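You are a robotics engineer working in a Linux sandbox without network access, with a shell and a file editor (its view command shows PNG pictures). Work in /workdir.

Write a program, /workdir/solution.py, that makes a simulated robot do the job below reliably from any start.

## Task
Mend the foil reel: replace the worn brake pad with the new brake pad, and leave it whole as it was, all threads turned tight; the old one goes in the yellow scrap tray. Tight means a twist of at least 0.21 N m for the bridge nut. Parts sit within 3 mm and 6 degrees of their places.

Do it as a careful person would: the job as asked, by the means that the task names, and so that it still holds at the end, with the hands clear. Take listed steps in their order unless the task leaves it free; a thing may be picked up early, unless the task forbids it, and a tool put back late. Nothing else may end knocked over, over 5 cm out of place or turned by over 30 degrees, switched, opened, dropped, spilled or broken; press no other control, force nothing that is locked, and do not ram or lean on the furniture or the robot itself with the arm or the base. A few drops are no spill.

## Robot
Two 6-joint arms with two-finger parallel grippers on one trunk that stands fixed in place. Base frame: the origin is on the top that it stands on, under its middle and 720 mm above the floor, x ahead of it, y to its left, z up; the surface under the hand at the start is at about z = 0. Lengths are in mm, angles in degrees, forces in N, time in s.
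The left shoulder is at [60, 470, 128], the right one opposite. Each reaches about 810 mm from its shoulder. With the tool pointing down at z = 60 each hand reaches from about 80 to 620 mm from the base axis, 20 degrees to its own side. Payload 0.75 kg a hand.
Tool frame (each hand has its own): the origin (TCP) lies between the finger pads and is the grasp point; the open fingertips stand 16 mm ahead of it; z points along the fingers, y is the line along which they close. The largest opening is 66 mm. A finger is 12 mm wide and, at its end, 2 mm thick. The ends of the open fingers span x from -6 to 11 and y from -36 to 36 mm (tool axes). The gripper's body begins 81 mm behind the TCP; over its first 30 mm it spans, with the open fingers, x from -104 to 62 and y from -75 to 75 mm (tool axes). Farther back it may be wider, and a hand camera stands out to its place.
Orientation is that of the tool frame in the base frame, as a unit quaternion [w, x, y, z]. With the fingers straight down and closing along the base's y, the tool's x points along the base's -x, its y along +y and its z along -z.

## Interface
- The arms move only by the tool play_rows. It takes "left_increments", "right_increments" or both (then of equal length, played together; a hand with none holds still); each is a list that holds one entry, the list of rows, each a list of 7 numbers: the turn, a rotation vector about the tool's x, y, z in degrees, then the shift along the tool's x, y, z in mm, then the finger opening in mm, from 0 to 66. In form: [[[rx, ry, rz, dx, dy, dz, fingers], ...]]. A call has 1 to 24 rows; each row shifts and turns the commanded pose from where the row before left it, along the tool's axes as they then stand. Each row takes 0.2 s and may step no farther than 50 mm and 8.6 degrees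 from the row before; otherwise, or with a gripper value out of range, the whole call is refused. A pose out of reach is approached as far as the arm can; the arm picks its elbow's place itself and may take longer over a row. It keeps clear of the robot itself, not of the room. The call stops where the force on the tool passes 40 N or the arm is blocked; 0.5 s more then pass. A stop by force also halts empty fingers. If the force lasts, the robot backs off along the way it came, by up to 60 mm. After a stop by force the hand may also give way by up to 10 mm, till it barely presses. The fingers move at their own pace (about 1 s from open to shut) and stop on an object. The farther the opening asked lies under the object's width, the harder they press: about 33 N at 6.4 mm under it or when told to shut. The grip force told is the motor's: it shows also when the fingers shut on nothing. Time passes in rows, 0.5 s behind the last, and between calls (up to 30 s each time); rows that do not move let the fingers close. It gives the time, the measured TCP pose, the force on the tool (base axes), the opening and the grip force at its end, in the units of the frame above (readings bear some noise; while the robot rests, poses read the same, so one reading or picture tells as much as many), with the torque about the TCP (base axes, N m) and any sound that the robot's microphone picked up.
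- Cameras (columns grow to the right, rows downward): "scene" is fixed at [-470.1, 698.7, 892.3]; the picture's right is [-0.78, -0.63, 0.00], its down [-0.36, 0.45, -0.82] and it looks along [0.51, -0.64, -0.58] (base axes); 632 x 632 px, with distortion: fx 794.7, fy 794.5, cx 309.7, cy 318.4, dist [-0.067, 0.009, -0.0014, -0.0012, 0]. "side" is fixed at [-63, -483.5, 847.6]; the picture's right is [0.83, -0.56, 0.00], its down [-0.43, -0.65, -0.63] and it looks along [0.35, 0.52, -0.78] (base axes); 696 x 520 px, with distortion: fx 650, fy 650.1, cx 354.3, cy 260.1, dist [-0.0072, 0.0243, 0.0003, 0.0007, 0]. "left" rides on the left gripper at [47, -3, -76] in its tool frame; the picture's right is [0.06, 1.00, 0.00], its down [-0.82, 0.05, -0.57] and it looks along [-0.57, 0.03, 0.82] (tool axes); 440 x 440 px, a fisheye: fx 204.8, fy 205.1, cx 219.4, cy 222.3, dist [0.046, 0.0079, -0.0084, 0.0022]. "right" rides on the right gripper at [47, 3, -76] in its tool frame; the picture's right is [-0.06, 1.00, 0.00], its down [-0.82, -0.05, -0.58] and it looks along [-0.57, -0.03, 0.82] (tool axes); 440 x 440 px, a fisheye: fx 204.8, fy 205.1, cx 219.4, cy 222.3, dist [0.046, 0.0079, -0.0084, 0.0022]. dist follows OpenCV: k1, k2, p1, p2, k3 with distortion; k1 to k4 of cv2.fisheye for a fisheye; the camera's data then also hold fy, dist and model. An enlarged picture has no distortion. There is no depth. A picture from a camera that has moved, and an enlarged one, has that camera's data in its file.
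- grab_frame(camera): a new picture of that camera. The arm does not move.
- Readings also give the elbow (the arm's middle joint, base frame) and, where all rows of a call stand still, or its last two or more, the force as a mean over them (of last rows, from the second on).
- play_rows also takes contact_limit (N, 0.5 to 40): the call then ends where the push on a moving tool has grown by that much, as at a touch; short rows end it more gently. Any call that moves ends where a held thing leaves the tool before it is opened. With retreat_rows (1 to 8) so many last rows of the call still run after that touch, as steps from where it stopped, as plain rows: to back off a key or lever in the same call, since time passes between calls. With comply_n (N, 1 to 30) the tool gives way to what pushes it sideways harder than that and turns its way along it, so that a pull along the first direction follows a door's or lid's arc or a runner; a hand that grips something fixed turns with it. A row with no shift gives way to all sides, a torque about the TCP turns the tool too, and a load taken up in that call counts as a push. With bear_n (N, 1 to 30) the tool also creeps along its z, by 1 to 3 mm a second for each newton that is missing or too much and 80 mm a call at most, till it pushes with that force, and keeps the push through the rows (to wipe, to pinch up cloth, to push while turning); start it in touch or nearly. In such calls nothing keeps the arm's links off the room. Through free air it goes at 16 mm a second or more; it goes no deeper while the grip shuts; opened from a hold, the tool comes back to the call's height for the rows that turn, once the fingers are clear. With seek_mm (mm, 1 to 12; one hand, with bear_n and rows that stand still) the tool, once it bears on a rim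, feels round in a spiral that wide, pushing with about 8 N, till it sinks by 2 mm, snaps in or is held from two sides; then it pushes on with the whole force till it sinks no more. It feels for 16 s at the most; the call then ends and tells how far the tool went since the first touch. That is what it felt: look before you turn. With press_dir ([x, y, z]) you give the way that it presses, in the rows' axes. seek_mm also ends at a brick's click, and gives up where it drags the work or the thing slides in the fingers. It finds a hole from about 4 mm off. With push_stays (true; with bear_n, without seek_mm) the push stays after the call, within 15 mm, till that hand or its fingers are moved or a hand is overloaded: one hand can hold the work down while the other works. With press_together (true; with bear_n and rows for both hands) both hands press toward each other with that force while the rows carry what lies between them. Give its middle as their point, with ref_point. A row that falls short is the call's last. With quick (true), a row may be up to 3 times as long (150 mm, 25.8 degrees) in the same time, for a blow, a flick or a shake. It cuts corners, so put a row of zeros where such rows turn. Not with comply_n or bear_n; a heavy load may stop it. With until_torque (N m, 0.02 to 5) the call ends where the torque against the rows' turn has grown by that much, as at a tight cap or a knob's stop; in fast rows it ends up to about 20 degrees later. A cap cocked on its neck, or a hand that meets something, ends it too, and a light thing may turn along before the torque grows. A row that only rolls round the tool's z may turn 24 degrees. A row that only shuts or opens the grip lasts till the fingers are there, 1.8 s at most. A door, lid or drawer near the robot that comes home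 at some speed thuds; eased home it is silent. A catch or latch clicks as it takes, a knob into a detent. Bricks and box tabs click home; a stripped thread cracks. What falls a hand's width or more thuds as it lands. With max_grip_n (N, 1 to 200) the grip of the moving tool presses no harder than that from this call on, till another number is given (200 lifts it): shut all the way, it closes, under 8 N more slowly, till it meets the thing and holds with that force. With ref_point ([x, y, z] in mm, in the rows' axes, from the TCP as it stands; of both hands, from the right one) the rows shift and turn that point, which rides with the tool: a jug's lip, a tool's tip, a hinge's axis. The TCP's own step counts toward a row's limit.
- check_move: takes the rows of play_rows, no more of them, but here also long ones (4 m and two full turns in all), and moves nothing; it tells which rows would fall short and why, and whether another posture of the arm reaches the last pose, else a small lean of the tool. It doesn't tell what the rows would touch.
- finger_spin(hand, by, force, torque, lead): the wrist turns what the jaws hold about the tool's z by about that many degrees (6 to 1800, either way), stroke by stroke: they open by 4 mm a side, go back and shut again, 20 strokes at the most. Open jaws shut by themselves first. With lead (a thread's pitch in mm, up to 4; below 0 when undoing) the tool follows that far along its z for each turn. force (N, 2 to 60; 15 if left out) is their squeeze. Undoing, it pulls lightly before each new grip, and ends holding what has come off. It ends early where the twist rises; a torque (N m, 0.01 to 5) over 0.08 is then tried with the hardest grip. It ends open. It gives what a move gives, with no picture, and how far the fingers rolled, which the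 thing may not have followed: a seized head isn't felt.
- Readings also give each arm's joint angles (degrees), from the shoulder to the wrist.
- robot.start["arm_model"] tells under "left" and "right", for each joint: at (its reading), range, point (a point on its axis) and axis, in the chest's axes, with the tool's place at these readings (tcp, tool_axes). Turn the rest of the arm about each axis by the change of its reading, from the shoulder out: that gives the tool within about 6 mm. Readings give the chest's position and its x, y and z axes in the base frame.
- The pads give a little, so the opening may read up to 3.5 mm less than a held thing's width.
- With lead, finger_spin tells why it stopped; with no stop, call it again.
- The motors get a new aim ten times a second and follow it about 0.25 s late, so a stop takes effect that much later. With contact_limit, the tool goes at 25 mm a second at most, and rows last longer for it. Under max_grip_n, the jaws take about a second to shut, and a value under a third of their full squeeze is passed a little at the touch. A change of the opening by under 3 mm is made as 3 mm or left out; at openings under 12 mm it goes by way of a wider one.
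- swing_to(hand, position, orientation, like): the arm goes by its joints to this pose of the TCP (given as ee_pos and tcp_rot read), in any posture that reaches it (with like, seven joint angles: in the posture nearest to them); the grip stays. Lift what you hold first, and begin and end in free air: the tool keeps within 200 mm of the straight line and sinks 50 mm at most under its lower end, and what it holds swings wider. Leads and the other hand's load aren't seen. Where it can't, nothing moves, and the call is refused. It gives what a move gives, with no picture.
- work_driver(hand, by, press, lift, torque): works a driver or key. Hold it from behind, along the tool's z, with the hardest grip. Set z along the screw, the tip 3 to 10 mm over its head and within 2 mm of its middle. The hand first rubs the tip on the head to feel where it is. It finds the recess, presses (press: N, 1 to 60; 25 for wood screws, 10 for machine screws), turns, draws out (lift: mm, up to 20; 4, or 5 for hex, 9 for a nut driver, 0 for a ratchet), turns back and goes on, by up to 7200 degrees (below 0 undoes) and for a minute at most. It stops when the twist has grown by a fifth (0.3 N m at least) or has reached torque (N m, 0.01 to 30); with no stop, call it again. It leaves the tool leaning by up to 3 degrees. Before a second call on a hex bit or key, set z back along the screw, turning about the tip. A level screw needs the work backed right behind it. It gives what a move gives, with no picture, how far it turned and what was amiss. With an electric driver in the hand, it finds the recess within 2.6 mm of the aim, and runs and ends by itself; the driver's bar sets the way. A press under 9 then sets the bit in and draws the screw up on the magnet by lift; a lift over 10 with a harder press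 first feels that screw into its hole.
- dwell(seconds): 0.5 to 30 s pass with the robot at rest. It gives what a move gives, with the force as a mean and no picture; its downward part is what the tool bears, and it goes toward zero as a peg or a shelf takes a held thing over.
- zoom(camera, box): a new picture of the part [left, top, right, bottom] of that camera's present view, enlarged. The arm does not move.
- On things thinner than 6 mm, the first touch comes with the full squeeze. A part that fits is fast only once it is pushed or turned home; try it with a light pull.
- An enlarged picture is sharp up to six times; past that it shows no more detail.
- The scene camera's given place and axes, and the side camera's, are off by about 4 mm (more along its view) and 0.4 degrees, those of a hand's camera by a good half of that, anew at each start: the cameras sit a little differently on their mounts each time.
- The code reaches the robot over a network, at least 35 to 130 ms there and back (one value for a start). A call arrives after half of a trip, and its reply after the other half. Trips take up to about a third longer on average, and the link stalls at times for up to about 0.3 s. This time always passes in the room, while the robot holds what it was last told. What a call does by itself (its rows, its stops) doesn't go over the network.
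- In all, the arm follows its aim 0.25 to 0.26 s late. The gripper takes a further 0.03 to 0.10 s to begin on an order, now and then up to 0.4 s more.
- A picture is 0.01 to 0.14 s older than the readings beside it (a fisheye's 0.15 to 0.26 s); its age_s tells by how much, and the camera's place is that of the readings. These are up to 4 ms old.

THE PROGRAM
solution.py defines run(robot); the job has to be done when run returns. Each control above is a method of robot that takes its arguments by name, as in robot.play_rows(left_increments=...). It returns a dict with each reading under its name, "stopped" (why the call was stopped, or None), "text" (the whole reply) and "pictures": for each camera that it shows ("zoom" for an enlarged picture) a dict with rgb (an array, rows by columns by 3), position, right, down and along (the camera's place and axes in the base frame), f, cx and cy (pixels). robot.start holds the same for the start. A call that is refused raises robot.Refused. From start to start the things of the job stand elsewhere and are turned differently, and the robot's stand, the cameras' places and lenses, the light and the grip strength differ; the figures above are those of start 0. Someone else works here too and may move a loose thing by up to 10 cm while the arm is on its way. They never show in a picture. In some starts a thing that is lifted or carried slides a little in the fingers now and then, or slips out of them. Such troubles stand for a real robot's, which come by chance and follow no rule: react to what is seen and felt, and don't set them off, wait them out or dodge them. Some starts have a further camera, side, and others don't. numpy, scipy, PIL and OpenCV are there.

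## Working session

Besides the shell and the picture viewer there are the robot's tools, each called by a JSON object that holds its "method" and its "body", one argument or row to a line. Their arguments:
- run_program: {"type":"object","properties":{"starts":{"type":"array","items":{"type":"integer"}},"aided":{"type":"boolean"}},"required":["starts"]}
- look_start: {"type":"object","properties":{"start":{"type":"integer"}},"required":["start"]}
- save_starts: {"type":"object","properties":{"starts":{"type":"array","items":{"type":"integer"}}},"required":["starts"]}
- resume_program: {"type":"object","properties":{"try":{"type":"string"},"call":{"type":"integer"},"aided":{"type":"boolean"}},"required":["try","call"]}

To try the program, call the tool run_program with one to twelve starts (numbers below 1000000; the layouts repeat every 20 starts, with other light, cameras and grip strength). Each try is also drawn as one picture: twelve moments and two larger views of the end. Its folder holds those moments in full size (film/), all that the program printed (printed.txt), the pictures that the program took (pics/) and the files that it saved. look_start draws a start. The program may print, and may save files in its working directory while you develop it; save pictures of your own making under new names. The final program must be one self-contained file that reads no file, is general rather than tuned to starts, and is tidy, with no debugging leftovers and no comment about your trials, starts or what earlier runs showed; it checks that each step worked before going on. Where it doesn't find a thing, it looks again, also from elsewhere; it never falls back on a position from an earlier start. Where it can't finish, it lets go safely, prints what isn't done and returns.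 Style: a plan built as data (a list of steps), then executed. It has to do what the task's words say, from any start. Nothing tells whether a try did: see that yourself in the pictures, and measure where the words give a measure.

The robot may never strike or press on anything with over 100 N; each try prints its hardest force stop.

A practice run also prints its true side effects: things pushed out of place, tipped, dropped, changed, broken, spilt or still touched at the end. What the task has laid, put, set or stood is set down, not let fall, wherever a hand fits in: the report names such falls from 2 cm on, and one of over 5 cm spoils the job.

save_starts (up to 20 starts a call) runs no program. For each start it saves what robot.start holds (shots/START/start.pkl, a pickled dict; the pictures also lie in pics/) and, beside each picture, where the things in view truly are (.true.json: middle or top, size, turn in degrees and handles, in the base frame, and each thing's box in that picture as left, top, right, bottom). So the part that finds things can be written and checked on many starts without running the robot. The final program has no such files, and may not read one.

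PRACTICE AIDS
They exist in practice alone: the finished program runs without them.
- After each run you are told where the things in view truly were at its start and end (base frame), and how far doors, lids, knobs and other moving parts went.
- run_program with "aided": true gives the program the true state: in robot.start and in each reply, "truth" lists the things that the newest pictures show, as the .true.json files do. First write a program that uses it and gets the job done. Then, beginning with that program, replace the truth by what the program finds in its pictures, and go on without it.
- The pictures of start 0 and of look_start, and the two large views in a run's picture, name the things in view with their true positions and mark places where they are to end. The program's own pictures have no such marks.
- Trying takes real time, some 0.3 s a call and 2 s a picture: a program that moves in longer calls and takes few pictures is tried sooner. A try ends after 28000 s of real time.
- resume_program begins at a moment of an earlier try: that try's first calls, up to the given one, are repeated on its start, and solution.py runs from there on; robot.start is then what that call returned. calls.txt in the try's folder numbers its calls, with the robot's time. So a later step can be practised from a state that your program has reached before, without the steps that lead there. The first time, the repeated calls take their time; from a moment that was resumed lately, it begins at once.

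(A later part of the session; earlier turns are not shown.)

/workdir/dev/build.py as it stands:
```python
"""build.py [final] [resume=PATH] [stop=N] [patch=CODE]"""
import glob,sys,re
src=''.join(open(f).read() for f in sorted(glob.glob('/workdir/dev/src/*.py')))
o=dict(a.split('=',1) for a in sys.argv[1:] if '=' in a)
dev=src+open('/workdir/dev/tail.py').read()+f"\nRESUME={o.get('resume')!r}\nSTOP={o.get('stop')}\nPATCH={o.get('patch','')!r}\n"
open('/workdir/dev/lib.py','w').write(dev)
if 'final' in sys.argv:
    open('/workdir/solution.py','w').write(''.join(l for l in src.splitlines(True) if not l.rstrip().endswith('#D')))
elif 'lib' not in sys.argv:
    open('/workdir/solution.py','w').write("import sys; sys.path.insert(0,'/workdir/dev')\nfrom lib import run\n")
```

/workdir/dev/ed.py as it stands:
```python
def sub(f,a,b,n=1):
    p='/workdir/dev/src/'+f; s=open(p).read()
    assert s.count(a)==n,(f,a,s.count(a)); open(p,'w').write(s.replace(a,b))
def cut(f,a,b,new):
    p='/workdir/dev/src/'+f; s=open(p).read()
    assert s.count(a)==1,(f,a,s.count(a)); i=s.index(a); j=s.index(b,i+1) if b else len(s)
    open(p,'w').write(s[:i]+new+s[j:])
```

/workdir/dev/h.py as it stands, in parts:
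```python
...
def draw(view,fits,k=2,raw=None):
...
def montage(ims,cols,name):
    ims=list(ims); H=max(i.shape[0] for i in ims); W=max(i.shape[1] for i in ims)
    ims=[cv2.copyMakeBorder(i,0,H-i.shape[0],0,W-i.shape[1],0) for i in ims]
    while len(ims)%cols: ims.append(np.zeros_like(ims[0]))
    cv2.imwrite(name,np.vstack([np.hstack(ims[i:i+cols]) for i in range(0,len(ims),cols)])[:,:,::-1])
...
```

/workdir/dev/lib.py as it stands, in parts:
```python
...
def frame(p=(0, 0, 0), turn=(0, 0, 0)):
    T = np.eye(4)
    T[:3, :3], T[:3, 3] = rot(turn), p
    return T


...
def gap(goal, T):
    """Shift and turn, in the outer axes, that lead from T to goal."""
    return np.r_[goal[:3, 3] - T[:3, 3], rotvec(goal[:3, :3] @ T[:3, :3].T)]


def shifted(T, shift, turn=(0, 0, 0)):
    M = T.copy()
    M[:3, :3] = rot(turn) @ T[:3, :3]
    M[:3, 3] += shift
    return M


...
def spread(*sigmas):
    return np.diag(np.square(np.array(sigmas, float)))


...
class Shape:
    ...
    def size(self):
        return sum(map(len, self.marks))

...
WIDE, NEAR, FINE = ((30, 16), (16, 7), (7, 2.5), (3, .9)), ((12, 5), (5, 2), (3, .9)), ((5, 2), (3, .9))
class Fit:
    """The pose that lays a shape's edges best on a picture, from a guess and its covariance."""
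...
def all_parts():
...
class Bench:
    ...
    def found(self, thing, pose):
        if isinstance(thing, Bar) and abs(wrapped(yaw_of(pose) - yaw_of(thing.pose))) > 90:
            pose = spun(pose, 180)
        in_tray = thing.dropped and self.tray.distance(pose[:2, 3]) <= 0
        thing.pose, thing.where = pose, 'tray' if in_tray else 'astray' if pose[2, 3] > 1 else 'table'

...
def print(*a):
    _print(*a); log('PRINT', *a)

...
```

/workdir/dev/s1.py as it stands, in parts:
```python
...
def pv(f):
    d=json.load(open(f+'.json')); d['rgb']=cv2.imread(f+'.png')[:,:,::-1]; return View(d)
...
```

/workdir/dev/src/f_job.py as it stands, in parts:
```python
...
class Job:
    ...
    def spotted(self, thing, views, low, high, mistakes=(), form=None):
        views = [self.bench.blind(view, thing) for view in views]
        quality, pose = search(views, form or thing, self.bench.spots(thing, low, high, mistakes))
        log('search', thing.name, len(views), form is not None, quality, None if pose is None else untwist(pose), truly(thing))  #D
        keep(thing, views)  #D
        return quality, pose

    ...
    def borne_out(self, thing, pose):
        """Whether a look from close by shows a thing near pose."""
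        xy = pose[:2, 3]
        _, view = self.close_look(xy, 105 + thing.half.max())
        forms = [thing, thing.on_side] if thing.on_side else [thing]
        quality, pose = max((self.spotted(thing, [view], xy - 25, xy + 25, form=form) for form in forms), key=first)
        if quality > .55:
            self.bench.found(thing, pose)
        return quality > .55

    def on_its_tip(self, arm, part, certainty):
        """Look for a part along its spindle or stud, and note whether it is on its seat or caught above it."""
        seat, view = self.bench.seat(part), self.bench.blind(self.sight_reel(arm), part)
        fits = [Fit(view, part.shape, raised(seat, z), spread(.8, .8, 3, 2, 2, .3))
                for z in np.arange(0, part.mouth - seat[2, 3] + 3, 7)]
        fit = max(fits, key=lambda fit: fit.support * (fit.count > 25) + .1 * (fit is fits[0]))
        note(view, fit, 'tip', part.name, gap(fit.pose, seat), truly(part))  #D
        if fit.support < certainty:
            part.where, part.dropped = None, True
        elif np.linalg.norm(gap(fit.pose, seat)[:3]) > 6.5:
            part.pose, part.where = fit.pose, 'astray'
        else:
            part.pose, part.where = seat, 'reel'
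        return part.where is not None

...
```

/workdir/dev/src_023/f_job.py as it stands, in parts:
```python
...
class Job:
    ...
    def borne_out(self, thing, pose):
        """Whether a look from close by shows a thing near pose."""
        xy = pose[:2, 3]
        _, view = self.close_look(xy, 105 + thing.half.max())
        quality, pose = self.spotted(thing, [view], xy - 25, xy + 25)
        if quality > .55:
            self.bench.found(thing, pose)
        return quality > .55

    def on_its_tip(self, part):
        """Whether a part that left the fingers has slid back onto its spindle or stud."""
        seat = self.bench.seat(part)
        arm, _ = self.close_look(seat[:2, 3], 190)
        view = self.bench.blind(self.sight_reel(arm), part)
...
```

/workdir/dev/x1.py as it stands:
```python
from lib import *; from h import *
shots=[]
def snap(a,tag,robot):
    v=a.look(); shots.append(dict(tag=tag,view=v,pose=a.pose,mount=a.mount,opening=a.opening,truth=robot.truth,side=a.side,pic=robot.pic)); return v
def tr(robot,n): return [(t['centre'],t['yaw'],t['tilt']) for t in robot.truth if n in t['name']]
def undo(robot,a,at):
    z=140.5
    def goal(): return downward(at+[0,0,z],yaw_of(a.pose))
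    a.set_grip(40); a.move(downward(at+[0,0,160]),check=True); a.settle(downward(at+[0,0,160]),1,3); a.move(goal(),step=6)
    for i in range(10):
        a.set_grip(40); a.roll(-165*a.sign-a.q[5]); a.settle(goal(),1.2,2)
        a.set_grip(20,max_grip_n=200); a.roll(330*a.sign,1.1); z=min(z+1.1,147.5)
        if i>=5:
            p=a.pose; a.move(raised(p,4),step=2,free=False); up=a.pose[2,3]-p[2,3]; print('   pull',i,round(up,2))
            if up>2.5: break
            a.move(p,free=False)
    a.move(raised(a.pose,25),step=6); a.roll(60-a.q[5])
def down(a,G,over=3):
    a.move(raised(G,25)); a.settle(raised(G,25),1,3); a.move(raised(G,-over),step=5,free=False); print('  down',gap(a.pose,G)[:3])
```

```bash
cd /workdir; cp -r dev/src dev/src_026; python - <<'E'
import sys; sys.path.insert(0,'dev')
from ed import *
cut('f_job.py',"        forms = [thing, thing.on_side] if thing.on_side else [thing]","    def on_its_tip",'''        quality, pose = self.spotted(thing, [view], xy - 25, xy + 25)
        if thing.on_side:
            lying, place = self.spotted(thing, [view], xy - 25, xy + 25, form=thing.on_side)
            quality, pose = max((quality, pose), (lying - .12, place), key=first)
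        if quality > .55:
            self.bench.found(thing, pose)
        return quality > .55

''')
E
python dev/build.py; cat solution.py; python -c "import solution"
```

```text
import sys; sys.path.insert(0,'/workdir/dev')
from lib import run
```

{"method": "run_program", "body": {
  "starts": [150,153,156,157,158,142,155,159],
  "aided": true
}}

```text
start 150: the program ran to its end; ended at 1097 s after 671 calls; force stops 0; side effects: none; picture: runs/027_start150/film.png
truly, at the start (base frame, mm): new brake pad middle [370.0, 192.0, 5.0], turned 148.0 degrees; reel hub middle [180.0, -50.0, 54.0], turned -90.0 degrees; narrow foil roll middle [180.0, -50.0, 57.0], turned -90.0 degrees; reel flange middle [180.0, -50.0, 89.0], turned -90.0 degrees; brake spring middle [180.0, -50.0, 104.0], turned -90.0 degrees; bridge bar middle [180.0, -50.0, 117.0], turned -90.0 degrees; bridge nut middle [180.0, 30.0, 129.0], turned -90.0 degrees; bridge nut middle [180.0, -130.0, 129.0], turned -90.0 degrees; worn brake pad middle [180.0, -50.0, 23.0], turned -90.0 degrees; yellow scrap tray top [85.0, -253.0, 4.0], turned -80.0 degrees; leaflet middle [422.0, -143.0, 133.0], turned -83.0 degrees; yellow scrap tray middle [85.0, -253.0, 14.0], turned -80.0 degrees
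truly, at the end (base frame, mm): new brake pad middle [181.0, -50.0, 23.0], turned -78.0 degrees; reel hub middle [180.0, -49.0, 54.0], turned -91.0 degrees; narrow foil roll middle [179.0, -49.0, 57.0], turned -109.0 degrees; reel flange middle [180.0, -50.0, 89.0], turned -92.0 degrees; brake spring middle [180.0, -51.0, 104.0], turned -88.0 degrees; bridge bar middle [181.0, -51.0, 117.0], turned -90.0 degrees; bridge nut middle [180.0, 30.0, 128.0], turned 159.0 degrees; bridge nut middle [180.0, -130.0, 128.0], turned 80.0 degrees; worn brake pad middle [86.0, -252.0, 9.0], turned -80.0 degrees; yellow scrap tray top [85.0, -254.0, 4.0], turned -80.0 degrees; yellow scrap tray middle [85.0, -254.0, 14.0], turned -80.0 degrees; leaflet middle [422.0, -143.0, 133.0], turned -83.0 degrees
the left nut is tight at 0.35 N m
the right nut is tight at 0.43 N m
The reel is mended. cpu 90

start 153: the program ran to its end; ended at 1060 s after 667 calls; force stops 0; side effects: none; picture: runs/027_start153/film.png
truly, at the start (base frame, mm): new brake pad middle [163.0, 259.0, 5.0], turned -61.0 degrees; reel hub middle [180.0, 50.0, 54.0], turned -90.0 degrees; narrow foil roll middle [180.0, 50.0, 57.0], turned -90.0 degrees; reel flange middle [180.0, 50.0, 89.0], turned -90.0 degrees; brake spring middle [180.0, 50.0, 104.0], turned -90.0 degrees; bridge bar middle [180.0, 50.0, 117.0], turned -90.0 degrees; bridge nut middle [180.0, 130.0, 129.0], turned -90.0 degrees; bridge nut middle [180.0, -30.0, 129.0], turned -90.0 degrees; worn brake pad middle [180.0, 50.0, 23.0], turned -90.0 degrees; yellow scrap tray top [112.0, -161.0, 4.0], turned -83.0 degrees; leaflet middle [431.0, -54.0, 133.0], turned -97.0 degrees
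truly, at the end (base frame, mm): new brake pad middle [180.0, 50.0, 23.0], turned -62.0 degrees; reel hub middle [180.0, 50.0, 54.0], turned -97.0 degrees; narrow foil roll middle [181.0, 51.0, 57.0], turned -96.0 degrees; reel flange middle [180.0, 49.0, 89.0], turned -92.0 degrees; bridge bar middle [180.0, 51.0, 117.0], turned -90.0 degrees; bridge nut middle [180.0, 130.0, 128.0], turned -125.0 degrees; bridge nut middle [180.0, -30.0, 128.0], turned 85.0 degrees; worn brake pad middle [112.0, -166.0, 9.0], turned -84.0 degrees; yellow scrap tray top [112.0, -166.0, 4.0], turned -83.0 degrees; yellow scrap tray middle [112.0, -166.0, 14.0], turned -83.0 degrees; leaflet middle [431.0, -54.0, 133.0], turned -97.0 degrees
the left nut is tight at 0.44 N m
the right nut is tight at 0.48 N m
The reel is mended. cpu 78

start 156: the program ran to its end; ended at 1417 s after 644 calls; force stops 0; side effects: none; picture: runs/027_start156/film.png
truly, at the start (base frame, mm): new brake pad middle [194.0, 254.0, 5.0], turned -7.0 degrees; reel hub middle [180.0, 50.0, 54.0], turned -90.0 degrees; narrow foil roll middle [180.0, 50.0, 57.0], turned -90.0 degrees; reel flange middle [180.0, 50.0, 89.0], turned -90.0 degrees; brake spring middle [180.0, 50.0, 104.0], turned -90.0 degrees; bridge bar middle [180.0, 50.0, 117.0], turned -90.0 degrees; bridge nut middle [180.0, 130.0, 129.0], turned -90.0 degrees; bridge nut middle [180.0, -30.0, 129.0], turned -90.0 degrees; worn brake pad middle [180.0, 50.0, 23.0], turned -90.0 degrees; yellow scrap tray top [135.0, -164.0, 4.0], turned -95.0 degrees; leaflet middle [410.0, 82.0, 133.0], turned -83.0 degrees
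truly, at the end (base frame, mm): new brake pad middle [194.0, 254.0, 5.0], turned -7.0 degrees; reel hub middle [180.0, 50.0, 54.0], turned -90.0 degrees; narrow foil roll middle [180.0, 50.0, 57.0], turned -90.0 degrees; reel flange middle [180.0, 50.0, 89.0], turned -90.0 degrees; brake spring middle [180.0, 50.0, 104.0], turned -90.0 degrees; bridge bar middle [180.0, 50.0, 117.0], turned -90.0 degrees; bridge nut middle [180.0, 130.0, 129.0], turned -90.0 degrees; bridge nut middle [180.0, -30.0, 129.0], turned -90.0 degrees; worn brake pad middle [180.0, 50.0, 23.0], turned -90.0 degrees; yellow scrap tray top [135.0, -164.0, 4.0], turned -95.0 degrees; yellow scrap tray middle [135.0, -164.0, 14.0], turned -95.0 degrees; leaflet middle [410.0, 82.0, 133.0], turned -83.0 degrees
survey: the new pad is nowhere to be seen
survey: the new pad is nowhere to be seen
survey: the new pad is nowhere to be seen
survey: the new pad is nowhere to be seen
survey: the new pad is nowhere to be seen
survey: the new pad is nowhere to be seen
survey: the new pad is nowhere to be seen
survey: the new pad is nowhere to be seen
Not done: survey; bring left nut table; bring right nut table; bring bridge bar table; bring spring table; bring flange table; bring foil roll table; bring hub table; bring worn pad tray; bring new pad reel; bring hub reel; bring foil roll reel; bring flange reel; bring spring reel; bring bridge bar reel; bring left nut reel; tighten left nut; bring right nut reel; tighten right nut; rest

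start 157: the program ran to its end; ended at 1344 s after 715 calls; force stops 0; side effects: none; picture: runs/027_start157/film.png
truly, at the start (base frame, mm): new brake pad middle [191.0, 138.0, 5.0], turned -93.0 degrees; reel hub middle [180.0, -50.0, 54.0], turned -90.0 degrees; narrow foil roll middle [180.0, -50.0, 57.0], turned -90.0 degrees; reel flange middle [180.0, -50.0, 89.0], turned -90.0 degrees; brake spring middle [180.0, -50.0, 104.0], turned -90.0 degrees; bridge bar middle [180.0, -50.0, 117.0], turned -90.0 degrees; bridge nut middle [180.0, 30.0, 129.0], turned -90.0 degrees; bridge nut middle [180.0, -130.0, 129.0], turned -90.0 degrees; worn brake pad middle [180.0, -50.0, 23.0], turned -90.0 degrees; yellow scrap tray top [63.0, -271.0, 4.0], turned -50.0 degrees; leaflet middle [416.0, -134.0, 133.0], turned -74.0 degrees; yellow scrap tray middle [63.0, -271.0, 14.0], turned -50.0 degrees
truly, at the end (base frame, mm): new brake pad middle [180.0, -51.0, 23.0], turned -92.0 degrees; reel hub middle [180.0, -50.0, 54.0], turned -76.0 degrees; narrow foil roll middle [179.0, -49.0, 57.0], turned -90.0 degrees; reel flange middle [180.0, -50.0, 89.0], turned -84.0 degrees; brake spring middle [180.0, -51.0, 104.0], turned -87.0 degrees; bridge bar middle [180.0, -50.0, 117.0], turned -90.0 degrees; bridge nut middle [180.0, 30.0, 128.0], turned -136.0 degrees; bridge nut middle [180.0, -130.0, 128.0], turned 159.0 degrees; worn brake pad middle [62.0, -272.0, 9.0], turned -70.0 degrees; yellow scrap tray top [63.0, -270.0, 4.0], turned -50.0 degrees; yellow scrap tray middle [63.0, -270.0, 14.0], turned -50.0 degrees; leaflet middle [416.0, -134.0, 133.0], turned -74.0 degrees
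bring spring reel: the spring is not where it was
the left nut is tight at 0.45 N m
the right nut is tight at 0.38 N m
The reel is mended. cpu 92

start 158: the program ran to its end; ended at 1078 s after 645 calls; force stops 0; side effects: none; picture: runs/027_start158/film.png
truly, at the start (base frame, mm): new brake pad middle [282.0, -5.0, 5.0], turned 79.0 degrees; reel hub middle [180.0, 0.0, 54.0], turned -90.0 degrees; narrow foil roll middle [180.0, 0.0, 57.0], turned -90.0 degrees; reel flange middle [180.0, 0.0, 89.0], turned -90.0 degrees; brake spring middle [180.0, 0.0, 104.0], turned -90.0 degrees; bridge bar middle [180.0, 0.0, 117.0], turned -90.0 degrees; bridge nut middle [180.0, 80.0, 129.0], turned -90.0 degrees; bridge nut middle [180.0, -80.0, 129.0], turned -90.0 degrees; worn brake pad middle [180.0, 0.0, 23.0], turned -90.0 degrees; yellow scrap tray top [44.0, -140.0, 4.0], turned -108.0 degrees; leaflet middle [428.0, 41.0, 133.0], turned -89.0 degrees; yellow scrap tray middle [44.0, -140.0, 14.0], turned -108.0 degrees
truly, at the end (base frame, mm): new brake pad middle [180.0, 0.0, 23.0], turned 49.0 degrees; reel hub middle [180.0, 1.0, 54.0], turned -89.0 degrees; narrow foil roll middle [180.0, 1.0, 57.0], turned -90.0 degrees; reel flange middle [180.0, 0.0, 89.0], turned -90.0 degrees; brake spring middle [180.0, 1.0, 104.0], turned -89.0 degrees; bridge bar middle [179.0, -1.0, 117.0], turned -90.0 degrees; bridge nut middle [180.0, 80.0, 128.0], turned -126.0 degrees; bridge nut middle [180.0, -80.0, 128.0], turned 80.0 degrees; worn brake pad middle [45.0, -141.0, 9.0], turned -107.0 degrees; yellow scrap tray top [44.0, -139.0, 4.0], turned -108.0 degrees; yellow scrap tray middle [44.0, -139.0, 14.0], turned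 -108.0 degrees; leaflet middle [428.0, 41.0, 133.0], turned -89.0 degrees
the left nut is tight at 0.44 N m
the right nut is tight at 0.37 N m
The reel is mended. cpu 80

start 142: the program ran to its end; ended at 1342 s after 812 calls; force stops 0; side effects: none; picture: runs/027_start142/film.png
truly, at the start (base frame, mm): new brake pad middle [170.0, 214.0, 5.0], turned 61.0 degrees; reel hub middle [130.0, 0.0, 54.0], turned -90.0 degrees; narrow foil roll middle [130.0, 0.0, 57.0], turned -90.0 degrees; reel flange middle [130.0, 0.0, 89.0], turned -90.0 degrees; brake spring middle [130.0, 0.0, 104.0], turned -90.0 degrees; bridge bar middle [130.0, 0.0, 117.0], turned -90.0 degrees; bridge nut middle [130.0, 80.0, 129.0], turned -90.0 degrees; bridge nut middle [130.0, -80.0, 129.0], turned -90.0 degrees; yellow scrap tray top [122.0, -198.0, 4.0], turned -162.0 degrees; leaflet middle [397.0, -55.0, 133.0], turned -90.0 degrees; yellow scrap tray middle [122.0, -198.0, 14.0], turned -162.0 degrees
truly, at the end (base frame, mm): new brake pad middle [130.0, -1.0, 23.0], turned 60.0 degrees; reel hub middle [130.0, 0.0, 54.0], turned -90.0 degrees; narrow foil roll middle [130.0, -1.0, 57.0], turned -90.0 degrees; reel flange middle [130.0, 0.0, 89.0], turned -90.0 degrees; brake spring middle [129.0, 0.0, 104.0], turned -93.0 degrees; bridge bar middle [111.0, 203.0, 5.0], turned 180.0 degrees; bridge nut middle [294.0, 241.0, 7.0], turned -145.0 degrees; bridge nut middle [231.0, -315.0, 7.0], turned -16.0 degrees; worn brake pad middle [118.0, -201.0, 9.0], turned -162.0 degrees; yellow scrap tray top [118.0, -198.0, 4.0], turned -162.0 degrees; yellow scrap tray middle [118.0, -198.0, 14.0], turned -162.0 degrees; leaflet middle [397.0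, -55.0, 133.0], turned -90.0 degrees
bring bridge bar reel: the left arm was stopped in row 7 (left hand): the held thing left the tool
bring bridge bar reel: the left arm fell short
bring bridge bar reel: the left arm fell short
bring bridge bar reel: the left arm fell short
bring bridge bar reel: the left hand does not see the reel
bring bridge bar reel: the left hand does not see the reel
bring bridge bar reel: the left hand does not see the reel
bring bridge bar reel: the left hand does not see the reel
Not done: bring bridge bar reel; bring left nut reel; tighten left nut; bring right nut reel; tighten right nut; rest

start 155: the program ran to its end; ended at 1762 s after 847 calls; force stops 2, the hardest at 44 N; side effects: none; picture: runs/027_start155/film.png
truly, at the start (base frame, mm): new brake pad middle [39.0, 197.0, 5.0], turned -27.0 degrees; reel hub middle [130.0, 50.0, 54.0], turned -90.0 degrees; narrow foil roll middle [130.0, 50.0, 57.0], turned -90.0 degrees; reel flange middle [130.0, 50.0, 89.0], turned -90.0 degrees; bridge bar middle [130.0, 50.0, 117.0], turned -90.0 degrees; bridge nut middle [130.0, 130.0, 129.0], turned -90.0 degrees; bridge nut middle [130.0, -30.0, 129.0], turned -90.0 degrees; worn brake pad middle [130.0, 50.0, 23.0], turned -90.0 degrees; yellow scrap tray top [58.0, -145.0, 4.0], turned -115.0 degrees
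truly, at the end (base frame, mm): new brake pad middle [130.0, 50.0, 23.0], turned -18.0 degrees; reel hub middle [130.0, 50.0, 54.0], turned -64.0 degrees; narrow foil roll middle [130.0, 50.0, 57.0], turned -90.0 degrees; reel flange middle [130.0, 49.0, 89.0], turned -90.0 degrees; bridge bar middle [131.0, 49.0, 117.0], turned -90.0 degrees; bridge nut middle [130.0, 130.0, 128.0], turned -164.0 degrees; bridge nut middle [130.0, -30.0, 128.0], turned -121.0 degrees; worn brake pad middle [64.0, -149.0, 9.0], turned -114.0 degrees; yellow scrap tray top [57.0, -145.0, 4.0], turned -115.0 degrees; yellow scrap tray middle [57.0, -145.0, 14.0], turned -115.0 degrees; leaflet middle [361.0, 33.0, 133.0], turned -77.0 degrees
bring hub reel: the right arm was stopped in row 4 (right hand): the force on the tool passed its limit at 40 N (the readings are from after the stop)
bring hub reel: the right arm was stopped in row 4 (right hand): the force on the tool passed its limit at 44 N (the readings are from after the stop)
the left nut is tight at 0.41 N m
the right nut is tight at 0.47 N m
The reel is mended. cpu 97

start 159: the program ran to its end; ended at 1831 s after 880 calls; force stops 0; side effects: none; picture: runs/027_start159/film.png
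truly, at the start (base frame, mm): new brake pad middle [172.0, 193.0, 5.0], turned -96.0 degrees; reel hub middle [130.0, 0.0, 54.0], turned -90.0 degrees; narrow foil roll middle [130.0, 0.0, 57.0], turned -90.0 degrees; reel flange middle [130.0, 0.0, 89.0], turned -90.0 degrees; brake spring middle [130.0, 0.0, 104.0], turned -90.0 degrees; bridge bar middle [130.0, 0.0, 117.0], turned -90.0 degrees; bridge nut middle [130.0, 80.0, 129.0], turned -90.0 degrees; bridge nut middle [130.0, -80.0, 129.0], turned -90.0 degrees; worn brake pad middle [130.0, 0.0, 23.0], turned -90.0 degrees; yellow scrap tray top [49.0, -178.0, 4.0], turned -101.0 degrees; leaflet middle [335.0, -86.0, 133.0], turned -83.0 degrees; yellow scrap tray middle [49.0, -178.0, 14.0], turned -101.0 degrees
truly, at the end (base frame, mm): new brake pad middle [130.0, 0.0, 23.0], turned -97.0 degrees; reel hub middle [130.0, 0.0, 54.0], turned 171.0 degrees; narrow foil roll middle [130.0, 0.0, 57.0], turned -91.0 degrees; reel flange middle [130.0, 0.0, 89.0], turned -89.0 degrees; brake spring middle [130.0, 0.0, 104.0], turned -92.0 degrees; bridge bar middle [130.0, 0.0, 117.0], turned -90.0 degrees; bridge nut middle [130.0, 80.0, 128.0], turned 58.0 degrees; bridge nut middle [130.0, -80.0, 128.0], turned -113.0 degrees; worn brake pad middle [50.0, -183.0, 9.0], turned -100.0 degrees; yellow scrap tray top [49.0, -177.0, 4.0], turned -101.0 degrees; leaflet middle [335.0, -86.0, 133.0], turned -83.0 degrees; yellow scrap tray middle [49.0, -177.0, 14.0], turned -101.0 degrees
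bring left nut reel: the left nut is not where it was
the left nut is tight at 0.35 N m
the right nut is tight at 0.29 N m
The reel is mended. cpu 144
```

```bash
cd /workdir; head -70 runs/027_start156/log.txt | cut -c1-220
```

```text
#0 ===== 0 ('survey',) t 0.00 0.00 cpu 0.13
#2 mount left 0.86 [1.2 2.4 2.3 0.1 0.1 -0.0]
#4 mount right 0.86 [0.7 -3.1 1.9 0.0 0.2 0.1]
#6 search reel 2 False 0.70 [180.1 46.1 0.0 0.0 0.0 -0.2] T[([180.0, 50.0, 117.0], -90.0, 0)]
#8 learn left [8.2 -16.9 4.2 -3.1 -1.9 3.2] sup 0.68 n 619
#10 learn left [-0.6 0.6 0.0 -0.0 -0.1 0.0] sup 0.73 n 365
#12 learn left [0.5 -0.1 -0.2 0.1 -0.1 0.0] sup 0.69 n 510
#15 learn right [-22.8 -7.6 -3.0 -0.8 3.5 4.7] sup 0.75 n 590
#17 learn right [1.3 0.9 0.8 0.2 -0.2 0.0] sup 0.75 n 384
#19 learn right [0.6 1.2 -0.1 0.0 0.2 0.0] sup 0.71 n 488
#22 search leaflet 8 False 0.76 [410.3 78.6 0.0 0.0 0.0 6.6] T[([410.0, 82.0, 133.0], -83.0, 0)]
#22 search scrap tray 8 False 0.82 [134.1 -165.5 0.0 0.0 0.0 -5.2] T[(None, -95.0, None), ([135.0, -164.0, 14.0], -95.0, 0)]
#24 search scrap tray 1 False 0.85 [133.9 -168.5 0.0 0.0 0.0 -5.0] T[(None, -95.0, None), ([135.0, -164.0, 14.0], -95.0, 0)]
#24 search new pad 8 False 0.60 [194.7 249.8 0.0 0.0 0.0 0.0] T[([194.0, 254.0, 5.0], -7.0, 0)]
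#27 search new pad 1 False 0.50 [192.3 250.7 0.0 0.0 0.0 0.2] T[([194.0, 254.0, 5.0], -7.0, 0)]
#31 search new pad 3 False 0.21 [188.8 -169.3 0.0 0.0 0.0 -0.1] T[([194.0, 254.0, 5.0], -7.0, 0)]
#36 search new pad 4 False 0.22 [202.7 -184.2 0.0 0.0 0.0 0.2] T[([194.0, 254.0, 5.0], -7.0, 0)]
#41 search new pad 5 False 0.22 [202.2 -181.8 0.0 0.0 0.0 0.2] T[([194.0, 254.0, 5.0], -7.0, 0)]
#46 search new pad 5 False 0.11 [105.5 99.1 0.0 0.0 0.0 -0.1] T[([194.0, 254.0, 5.0], -7.0, 0)]
#51 search new pad 5 False 0.13 [103.5 -44.9 0.0 0.0 0.0 0.0] T[([194.0, 254.0, 5.0], -7.0, 0)]
#56 search new pad 5 False 0.13 [105.5 -6.4 0.0 0.0 0.0 -0.1] T[([194.0, 254.0, 5.0], -7.0, 0)]
#62 search new pad 5 False 0.10 [105.3 -14.8 0.0 0.0 0.0 -0.1] T[([194.0, 254.0, 5.0], -7.0, 0)]
#69 search new pad 5 False 0.11 [107.5 114.5 0.0 0.0 0.0 0.0] T[([194.0, 254.0, 5.0], -7.0, 0)]
#75 search new pad 5 False 0.13 [103.2 -20.9 0.0 0.0 0.0 -0.2] T[([194.0, 254.0, 5.0], -7.0, 0)]
#80 search new pad 5 False 0.15 [105.5 -15.3 0.0 0.0 0.0 -0.1] T[([194.0, 254.0, 5.0], -7.0, 0)]
#80 PRINT survey: the new pad is nowhere to be seen
#81 mount left 0.85 [1.2 2.4 2.3 0.1 0.1 -0.0]
#83 mount right 0.86 [0.7 -3.1 1.9 0.0 0.2 0.1]
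#85 search reel 2 False 0.70 [176.2 48.9 7.5 0.0 0.0 0.0] T[([180.0, 50.0, 117.0], -90.0, 0)]
#87 learn left [3.1 -2.5 -6.3 0.1 -0.2 -0.1] sup 0.68 n 640
#89 learn left [3.5 -1.0 -2.2 -0.3 -0.3 -0.1] sup 0.70 n 356
#91 learn left [1.9 -2.2 -4.6 0.2 0.0 -0.0] sup 0.71 n 505
#94 learn right [3.1 -2.3 -7.0 -0.1 -0.1 -0.2] sup 0.72 n 634
#96 learn right [2.3 -3.2 -3.5 -0.0 -0.3 -0.1] sup 0.76 n 361
#98 learn right [3.1 -0.8 -3.3 -0.1 0.1 -0.1] sup 0.72 n 484
#101 search leaflet 8 False 0.75 [409.2 81.0 0.0 0.0 0.0 6.6] T[([410.0, 82.0, 133.0], -83.0, 0)]
#101 search scrap tray 8 False 0.80 [131.4 -164.4 4.0 0.0 0.0 -4.9] T[(None, -95.0, None), ([135.0, -164.0, 14.0], -95.0, 0)]
#103 search scrap tray 1 False 0.85 [133.4 -167.4 4.0 0.0 0.0 -5.1] T[(None, -95.0, None), ([135.0, -164.0, 14.0], -95.0, 0)]
#103 search new pad 8 False 0.57 [197.3 251.3 0.0 0.0 0.0 0.0] T[([194.0, 254.0, 5.0], -7.0, 0)]
#106 search new pad 1 False 0.40 [192.9 251.5 0.0 0.0 0.0 -0.0] T[([194.0, 254.0, 5.0], -7.0, 0)]
#110 search new pad 3 False 0.21 [204.8 -181.5 0.0 0.0 0.0 0.2] T[([194.0, 254.0, 5.0], -7.0, 0)]
#115 search new pad 4 False 0.21 [204.7 -181.4 0.0 0.0 0.0 0.2] T[([194.0, 254.0, 5.0], -7.0, 0)]
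#120 search new pad 5 False 0.23 [203.0 -185.8 0.0 0.0 0.0 0.1] T[([194.0, 254.0, 5.0], -7.0, 0)]
#125 search new pad 5 False 0.07 [252.9 -11.8 0.0 0.0 0.0 0.0] T[([194.0, 254.0, 5.0], -7.0, 0)]
#130 search new pad 5 False 0.11 [108.5 -48.6 0.0 0.0 0.0 0.0] T[([194.0, 254.0, 5.0], -7.0, 0)]
#135 search new pad 5 False 0.09 [253.4 -36.5 0.0 0.0 0.0 0.0] T[([194.0, 254.0, 5.0], -7.0, 0)]
#141 search new pad 5 False 0.05 [261.5 -27.3 0.0 0.0 0.0 0.1] T[([194.0, 254.0, 5.0], -7.0, 0)]
#148 search new pad 5 False 0.04 [240.3 -9.2 0.0 0.0 0.0 -0.0] T[([194.0, 254.0, 5.0], -7.0, 0)]
#154 search new pad 5 False 0.11 [110.8 -50.7 0.0 0.0 0.0 0.0] T[([194.0, 254.0, 5.0], -7.0, 0)]
#159 search new pad 5 False 0.07 [253.5 -20.4 0.0 0.0 0.0 -0.0] T[([194.0, 254.0, 5.0], -7.0, 0)]
#159 PRINT survey: the new pad is nowhere to be seen
#160 mount left 0.85 [1.2 2.4 2.3 0.1 0.1 -0.0]
#162 mount right 0.86 [0.7 -3.1 1.9 0.0 0.2 0.1]
#164 search reel 2 False 0.69 [177.1 48.3 7.5 0.0 0.0 0.1] T[([180.0, 50.0, 117.0], -90.0, 0)]
#166 learn left [0.9 -0.8 -3.2 -0.0 -0.0 -0.1] sup 0.69 n 607
#168 learn left [1.0 -0.1 -0.8 -0.1 -0.2 -0.1] sup 0.71 n 395
#170 learn left [0.8 -0.8 -2.9 0.1 0.0 -0.0] sup 0.70 n 502
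#173 learn right [0.6 -0.5 -3.3 -0.1 -0.0 -0.1] sup 0.74 n 589
#175 learn right [0.5 -1.2 -1.9 -0.0 -0.1 -0.0] sup 0.74 n 389
#177 learn right [0.8 -0.1 -2.2 -0.1 0.1 -0.1] sup 0.69 n 492
#180 search leaflet 8 False 0.75 [409.9 81.4 0.0 0.0 0.0 6.6] T[([410.0, 82.0, 133.0], -83.0, 0)]
#180 search scrap tray 8 False 0.81 [132.2 -164.8 4.0 0.0 0.0 -4.9] T[(None, -95.0, None), ([135.0, -164.0, 14.0], -95.0, 0)]
#182 search scrap tray 1 False 0.85 [133.1 -167.5 4.0 0.0 0.0 -5.0] T[(None, -95.0, None), ([135.0, -164.0, 14.0], -95.0, 0)]
#182 search new pad 8 False 0.57 [197.8 251.2 0.0 0.0 0.0 -0.0] T[([194.0, 254.0, 5.0], -7.0, 0)]
#185 search new pad 1 False 0.32 [192.4 251.8 0.0 0.0 0.0 0.0] T[([194.0, 254.0, 5.0], -7.0, 0)]
#189 search new pad 3 False 0.20 [201.4 -174.9 0.0 0.0 0.0 0.1] T[([194.0, 254.0, 5.0], -7.0, 0)]
#194 search new pad 4 False 0.12 [207.3 -178.5 0.0 0.0 0.0 0.3] T[([194.0, 254.0, 5.0], -7.0, 0)]
#199 search new pad 5 False 0.11 [206.7 -177.7 0.0 0.0 0.0 0.3] T[([194.0, 254.0, 5.0], -7.0, 0)]
#204 search new pad 5 False 0.05 [249.1 -21.7 0.0 0.0 0.0 0.0] T[([194.0, 254.0, 5.0], -7.0, 0)]
#209 search new pad 5 False 0.20 [194.2 -174.3 0.0 0.0 0.0 0.1] T[([194.0, 254.0, 5.0], -7.0, 0)]
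```

View /workdir/runs/027_start156/film.png

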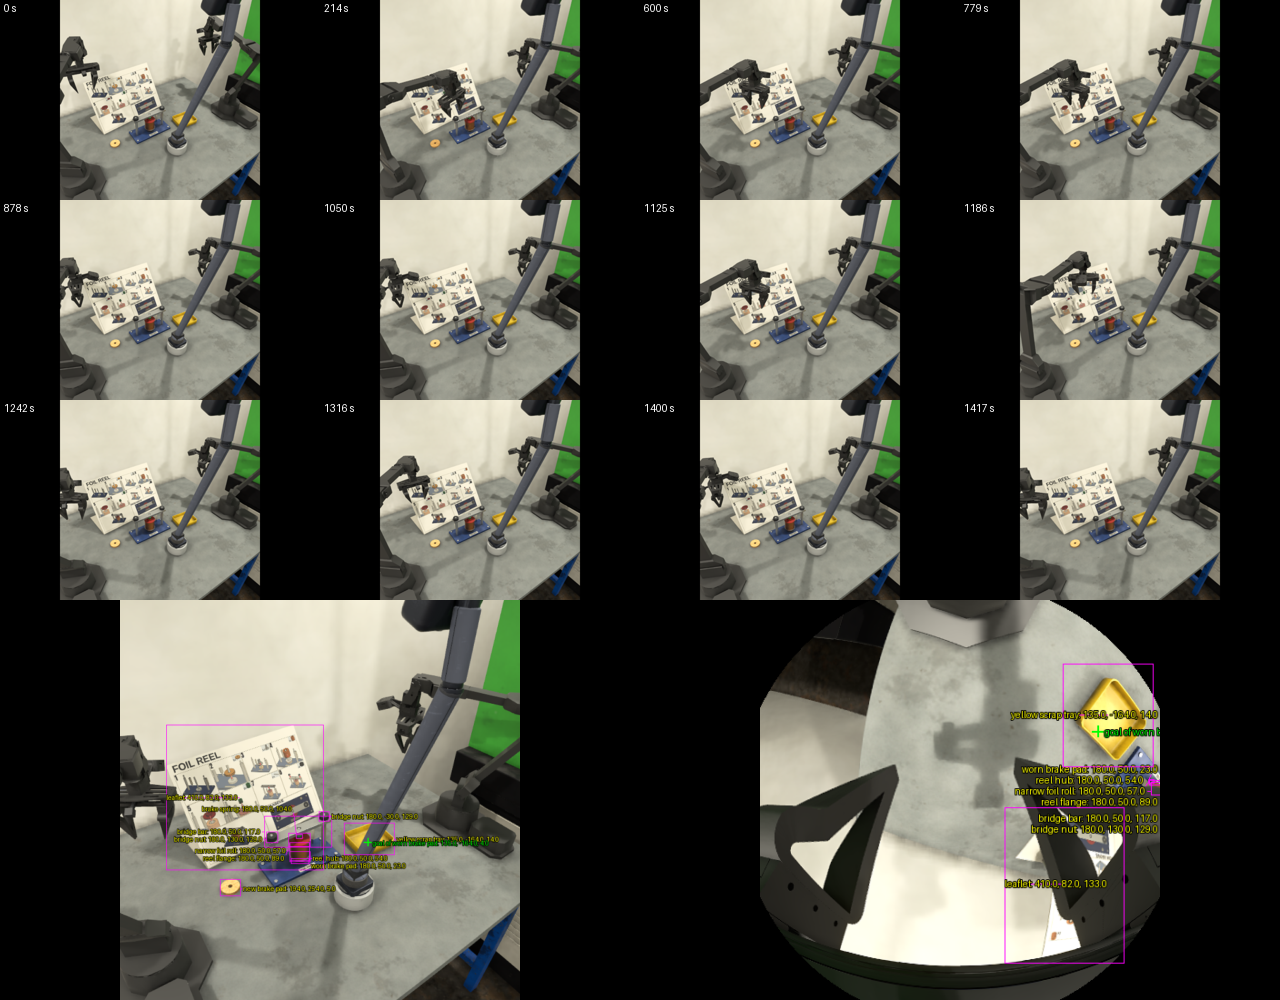

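```bash
cd /workdir; ls runs/027_start156/pics | head -30; cat dev/s1.py; cat dev/lf.py; cat dev/sv.py
```

```text
000_left.json
000_left.png
000_right.json
000_right.png
000_scene.json
000_scene.png
000_side.json
000_side.png
002_left.json
002_left.png
005_right.json
005_right.png
006_scene.json
006_scene.png
007_side.json
007_side.png
010_left.json
010_left.png
012_left.json
012_left.png
015_left.json
015_left.png
019_right.json
019_right.png
021_right.json
021_right.png
024_right.json
024_right.png
026_scene.json
026_scene.png
import sys,json; sys.path.insert(0,'/workdir/dev')
from lib import *
def pv(f):
    d=json.load(open(f+'.json')); d['rgb']=cv2.imread(f+'.png')[:,:,::-1]; return View(d)
if __name__=='__main__':
    reel=fixtures()[0]; ims=[]
    for n in ('006_scene','007_side'):
        v=pv('/workdir/runs/023_start111/pics/'+n); P=frame((230,50,0))
        f=Fit(v,reel.shape,P,spread(12,12,.3,.1,.1,5)+v.doubt_at(P),WIDE)
        sys.stdout.write(f'{f.support:.2f} {f.count} {reel.shape.size()} {gap(f.pose,P)}\n'); ims.append(cv2.resize(H.draw(v,[f],2),(1000,1000)))
    H.montage(ims,2,'/workdir/pics/t1.png')
import sys,glob; sys.path.insert(0,'/workdir/dev')
from x1 import *
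def truth(s):
    d={}
    for f in glob.glob(f'/workdir/shots/{s}/**/*.true.json',recursive=True):
        t=json.load(open(f)); t=t if isinstance(t,list) else t.get('things',t)
        for o in t:
            if 'centre' in o or o['name'] not in d: d[o['name']]=o
    return d
def tpose(o,dy=90):
    c=o.get('centre',o.get('top')); return frame([c[0],c[1],0],(0,0,o['yaw']+dy))
def start(s): return pickle.load(open(f'/workdir/shots/{s}/start.pkl','rb'))
if __name__=='__main__':
    ims=[]
    for s,cam in ((0,'side'),(6,'side'),(5,'scene'),(17,'side'),(3,'scene'),(19,'side')):
        v=View(start(s)['pictures'][cam]); d=truth(s)
        f=Fit(v,whole_reel(),tpose(d['bridge bar']),spread(8,8,8,.4,.4,.4),WIDE); v.pose=tpose(d['bridge bar'])@inv(f.pose)@v.pose
        T=tpose(d['leaflet']); im=np.clip(v.rgb,0,255).astype(np.uint8).copy(); print(s,f.support)
        for y in (-210,210):
            for x,z,c in ((-96.5,0,(255,0,0)),(96.5,0,(0,255,0)),(0,265,(0,0,255)),(40,265,(255,0,255))): cv2.circle(im,tuple(int(x) for x in v.pixels(apply(T,[x,y,z]))),3,c,-1)
        ims.append(im)
    montage(ims,3,'/workdir/pics/lf.png')
# survey views of a run, rebuilt
import sys,glob,json,pickle; sys.path.insert(0,'/workdir/dev')
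from lib import *
import lf
def loadview(f):
    a,vd,png,pose=pickle.load(open(f,'rb'))
    v=View(dict(f=1,cx=0,cy=0,right=[1,0,0],down=[0,1,0],along=[0,0,1],position=[0,0,0],rgb=cv2.imdecode(png,1))); rgb=v.rgb; v.__dict__.update(vd); v.rgb=rgb
    return a,v,pose
def survey_views(run):
    run='/workdir/runs/'+run; n,job=H.load(None,run+'/ck_01.pkl') if 0 else (int(open(run+'/checkpoints.txt').readline().split()[-1]),H.load(None,run+'/ck_01.pkl')[1])
    W=job.bench.reel.pose; V=[]
    for f in sorted(glob.glob(run+'/fits/*_learn.pkl')):
        if int(f.split('/')[-1][:4])<=n:
            a,v,pose=loadview(f); v.pose=W@inv(pose)@v.pose; v.doubt=PLACED_CAMERA; V.append(v)
    for cam,pose in job.cameras.items():
        f=sorted(glob.glob(run+f'/pics/*_{cam}.json'))[2]; d=json.load(open(f)); d['rgb']=cv2.imread(f[:-4]+'png')[:,:,::-1]; v=View(d)
        if pose is not None: v.pose,v.doubt=pose,PLACED_CAMERA
        V.append(v)
    s=int(run.split('start')[1])%20; d=lf.truth(s); M=W@inv(lf.tpose(d['bridge bar']))
    return job,V,{k:M@lf.tpose(o) for k,o in d.items()}
if __name__=='__main__':
    job,V,T=survey_views('022_start6'); b=job.bench; b.tray.where=None
    for v in V: b.blind(v,b.tray)
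    P=T['yellow scrap tray']; ims=[]
    for v in V:
        f=Fit(v,b.tray.shape,P,spread(10,10,.3,.1,.1,7)+v.doubt_at(P),WIDE); g=Fit(v,b.tray.shape,b.tray.pose,spread(10,10,.3,.1,.1,7)+v.doubt_at(P),WIDE)
        sys.stdout.write(f'{f.support:.2f} {f.count} {gap(f.pose,P)} | {g.support:.2f} {g.count}\n'); ims.append(cv2.resize(H.draw(v,[f],2),(640,640)))
    H.montage(ims,4,'/workdir/pics/t1.png')
```

```bash
cd /workdir; ls runs/027_start156/pics | grep png | sed -n 14,22p; python - <<'E'
import cv2,glob
fs=sorted(glob.glob('/workdir/runs/027_start156/pics/*_left.png'))
print(fs[:8])
im=cv2.imread(fs[5]); cv2.imwrite('/workdir/pics/t1.png',cv2.resize(im,None,fx=2,fy=2,interpolation=cv2.INTER_CUBIC))
E
```

```text
024_right.png
026_scene.png
027_side.png
030_right.png
034_left.png
037_left.png
038_scene.png
039_side.png
043_right.png
['/workdir/runs/027_start156/pics/000_left.png', '/workdir/runs/027_start156/pics/002_left.png', '/workdir/runs/027_start156/pics/010_left.png', '/workdir/runs/027_start156/pics/012_left.png', '/workdir/runs/027_start156/pics/015_left.png', '/workdir/runs/027_start156/pics/034_left.png', '/workdir/runs/027_start156/pics/037_left.png', '/workdir/runs/027_start156/pics/049_left.png']
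```

View /workdir/pics/t1.png

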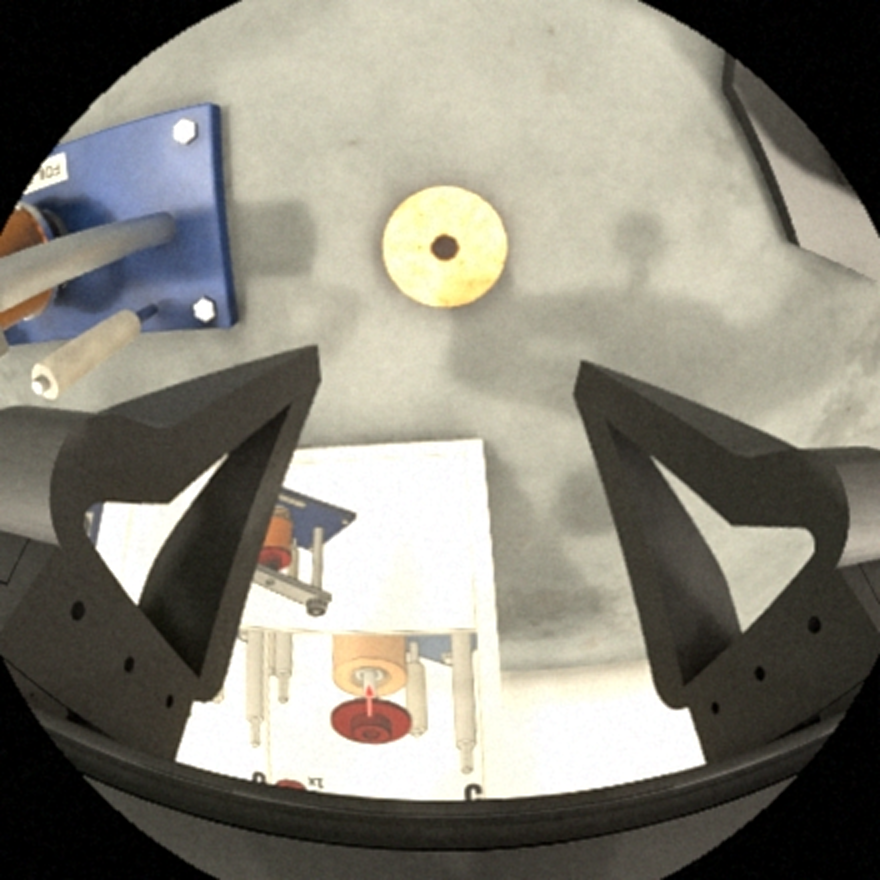

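```bash
cd /workdir; cat > dev/y1.py <<'E'
import sys; sys.path.insert(0,'/workdir/dev')
from s1 import *
v=pv('/workdir/runs/027_start156/pics/034_left'); p=all_parts()['new pad']
P=frame((194,254,0)); ims=[]
for d in (spread(15,15,.3,.1,.1,.1),spread(15,15,3,.1,.1,.1),spread(15,15,8,2,2,.1)):
  for dx in (0,-15,15):
    f=Fit(v,p.shape,shifted(P,(dx,0,0)),d,WIDE)
    sys.stdout.write(f'{f.support:.2f} {f.count} {p.shape.size()} {gap(f.pose,P)}\n'); ims.append(H.draw(v,[f],4)[250:750,650:1150])
H.montage(ims,3,'/workdir/pics/t1.png')
sys.stdout.write(str(v.rgb[122,185:200].round())+str(v.rgb[122,215:230].round()))
E
python dev/y1.py
```

```text
0.47 99 141 [ -3.06 -11.38   0.23  -0.    -0.     0.  ]
0.47 99 141 [ -3.06 -11.38   0.23  -0.    -0.     0.  ]
0.47 99 141 [ -3.06 -11.38   0.23  -0.    -0.     0.  ]
0.56 99 141 [ -3.2  -11.64   3.43  -0.    -0.     0.  ]
0.56 99 141 [ -3.2  -11.64   3.44  -0.    -0.     0.  ]
0.56 99 141 [ -3.2  -11.64   3.44  -0.    -0.     0.  ]
0.56 100 141 [ -3.21 -11.7    3.65  -0.79  -0.07   0.  ]
0.56 100 141 [ -3.2  -11.7    3.64  -0.79  -0.06   0.  ]
0.56 100 141 [ -3.2  -11.7    3.63  -0.79  -0.08   0.  ]
[[176. 174. 173.]
 [166. 162. 159.]
 [160. 155. 152.]
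 [156. 149. 147.]
 [154. 141. 136.]
 [164. 149. 133.]
 [206. 194. 172.]
 [242. 244. 215.]
 [242. 247. 213.]
 [241. 248. 213.]
 [241. 248. 209.]
 [242. 246. 207.]
 [241. 247. 211.]
 [239. 246. 212.]
 [239. 244. 211.]][[202. 180. 140.]
 [134. 110.  78.]
 [106.  85.  67.]
 [104.  85.  77.]
 [100.  84.  78.]
 [103.  86.  82.]
 [104.  88.  83.]
 [105.  89.  86.]
 [105.  90.  87.]
 [106.  89.  86.]
 [109.  91.  87.]
 [110.  92.  86.]
 [117.  95.  76.]
 [159. 135. 101.]
 [220. 202. 158.]]
```

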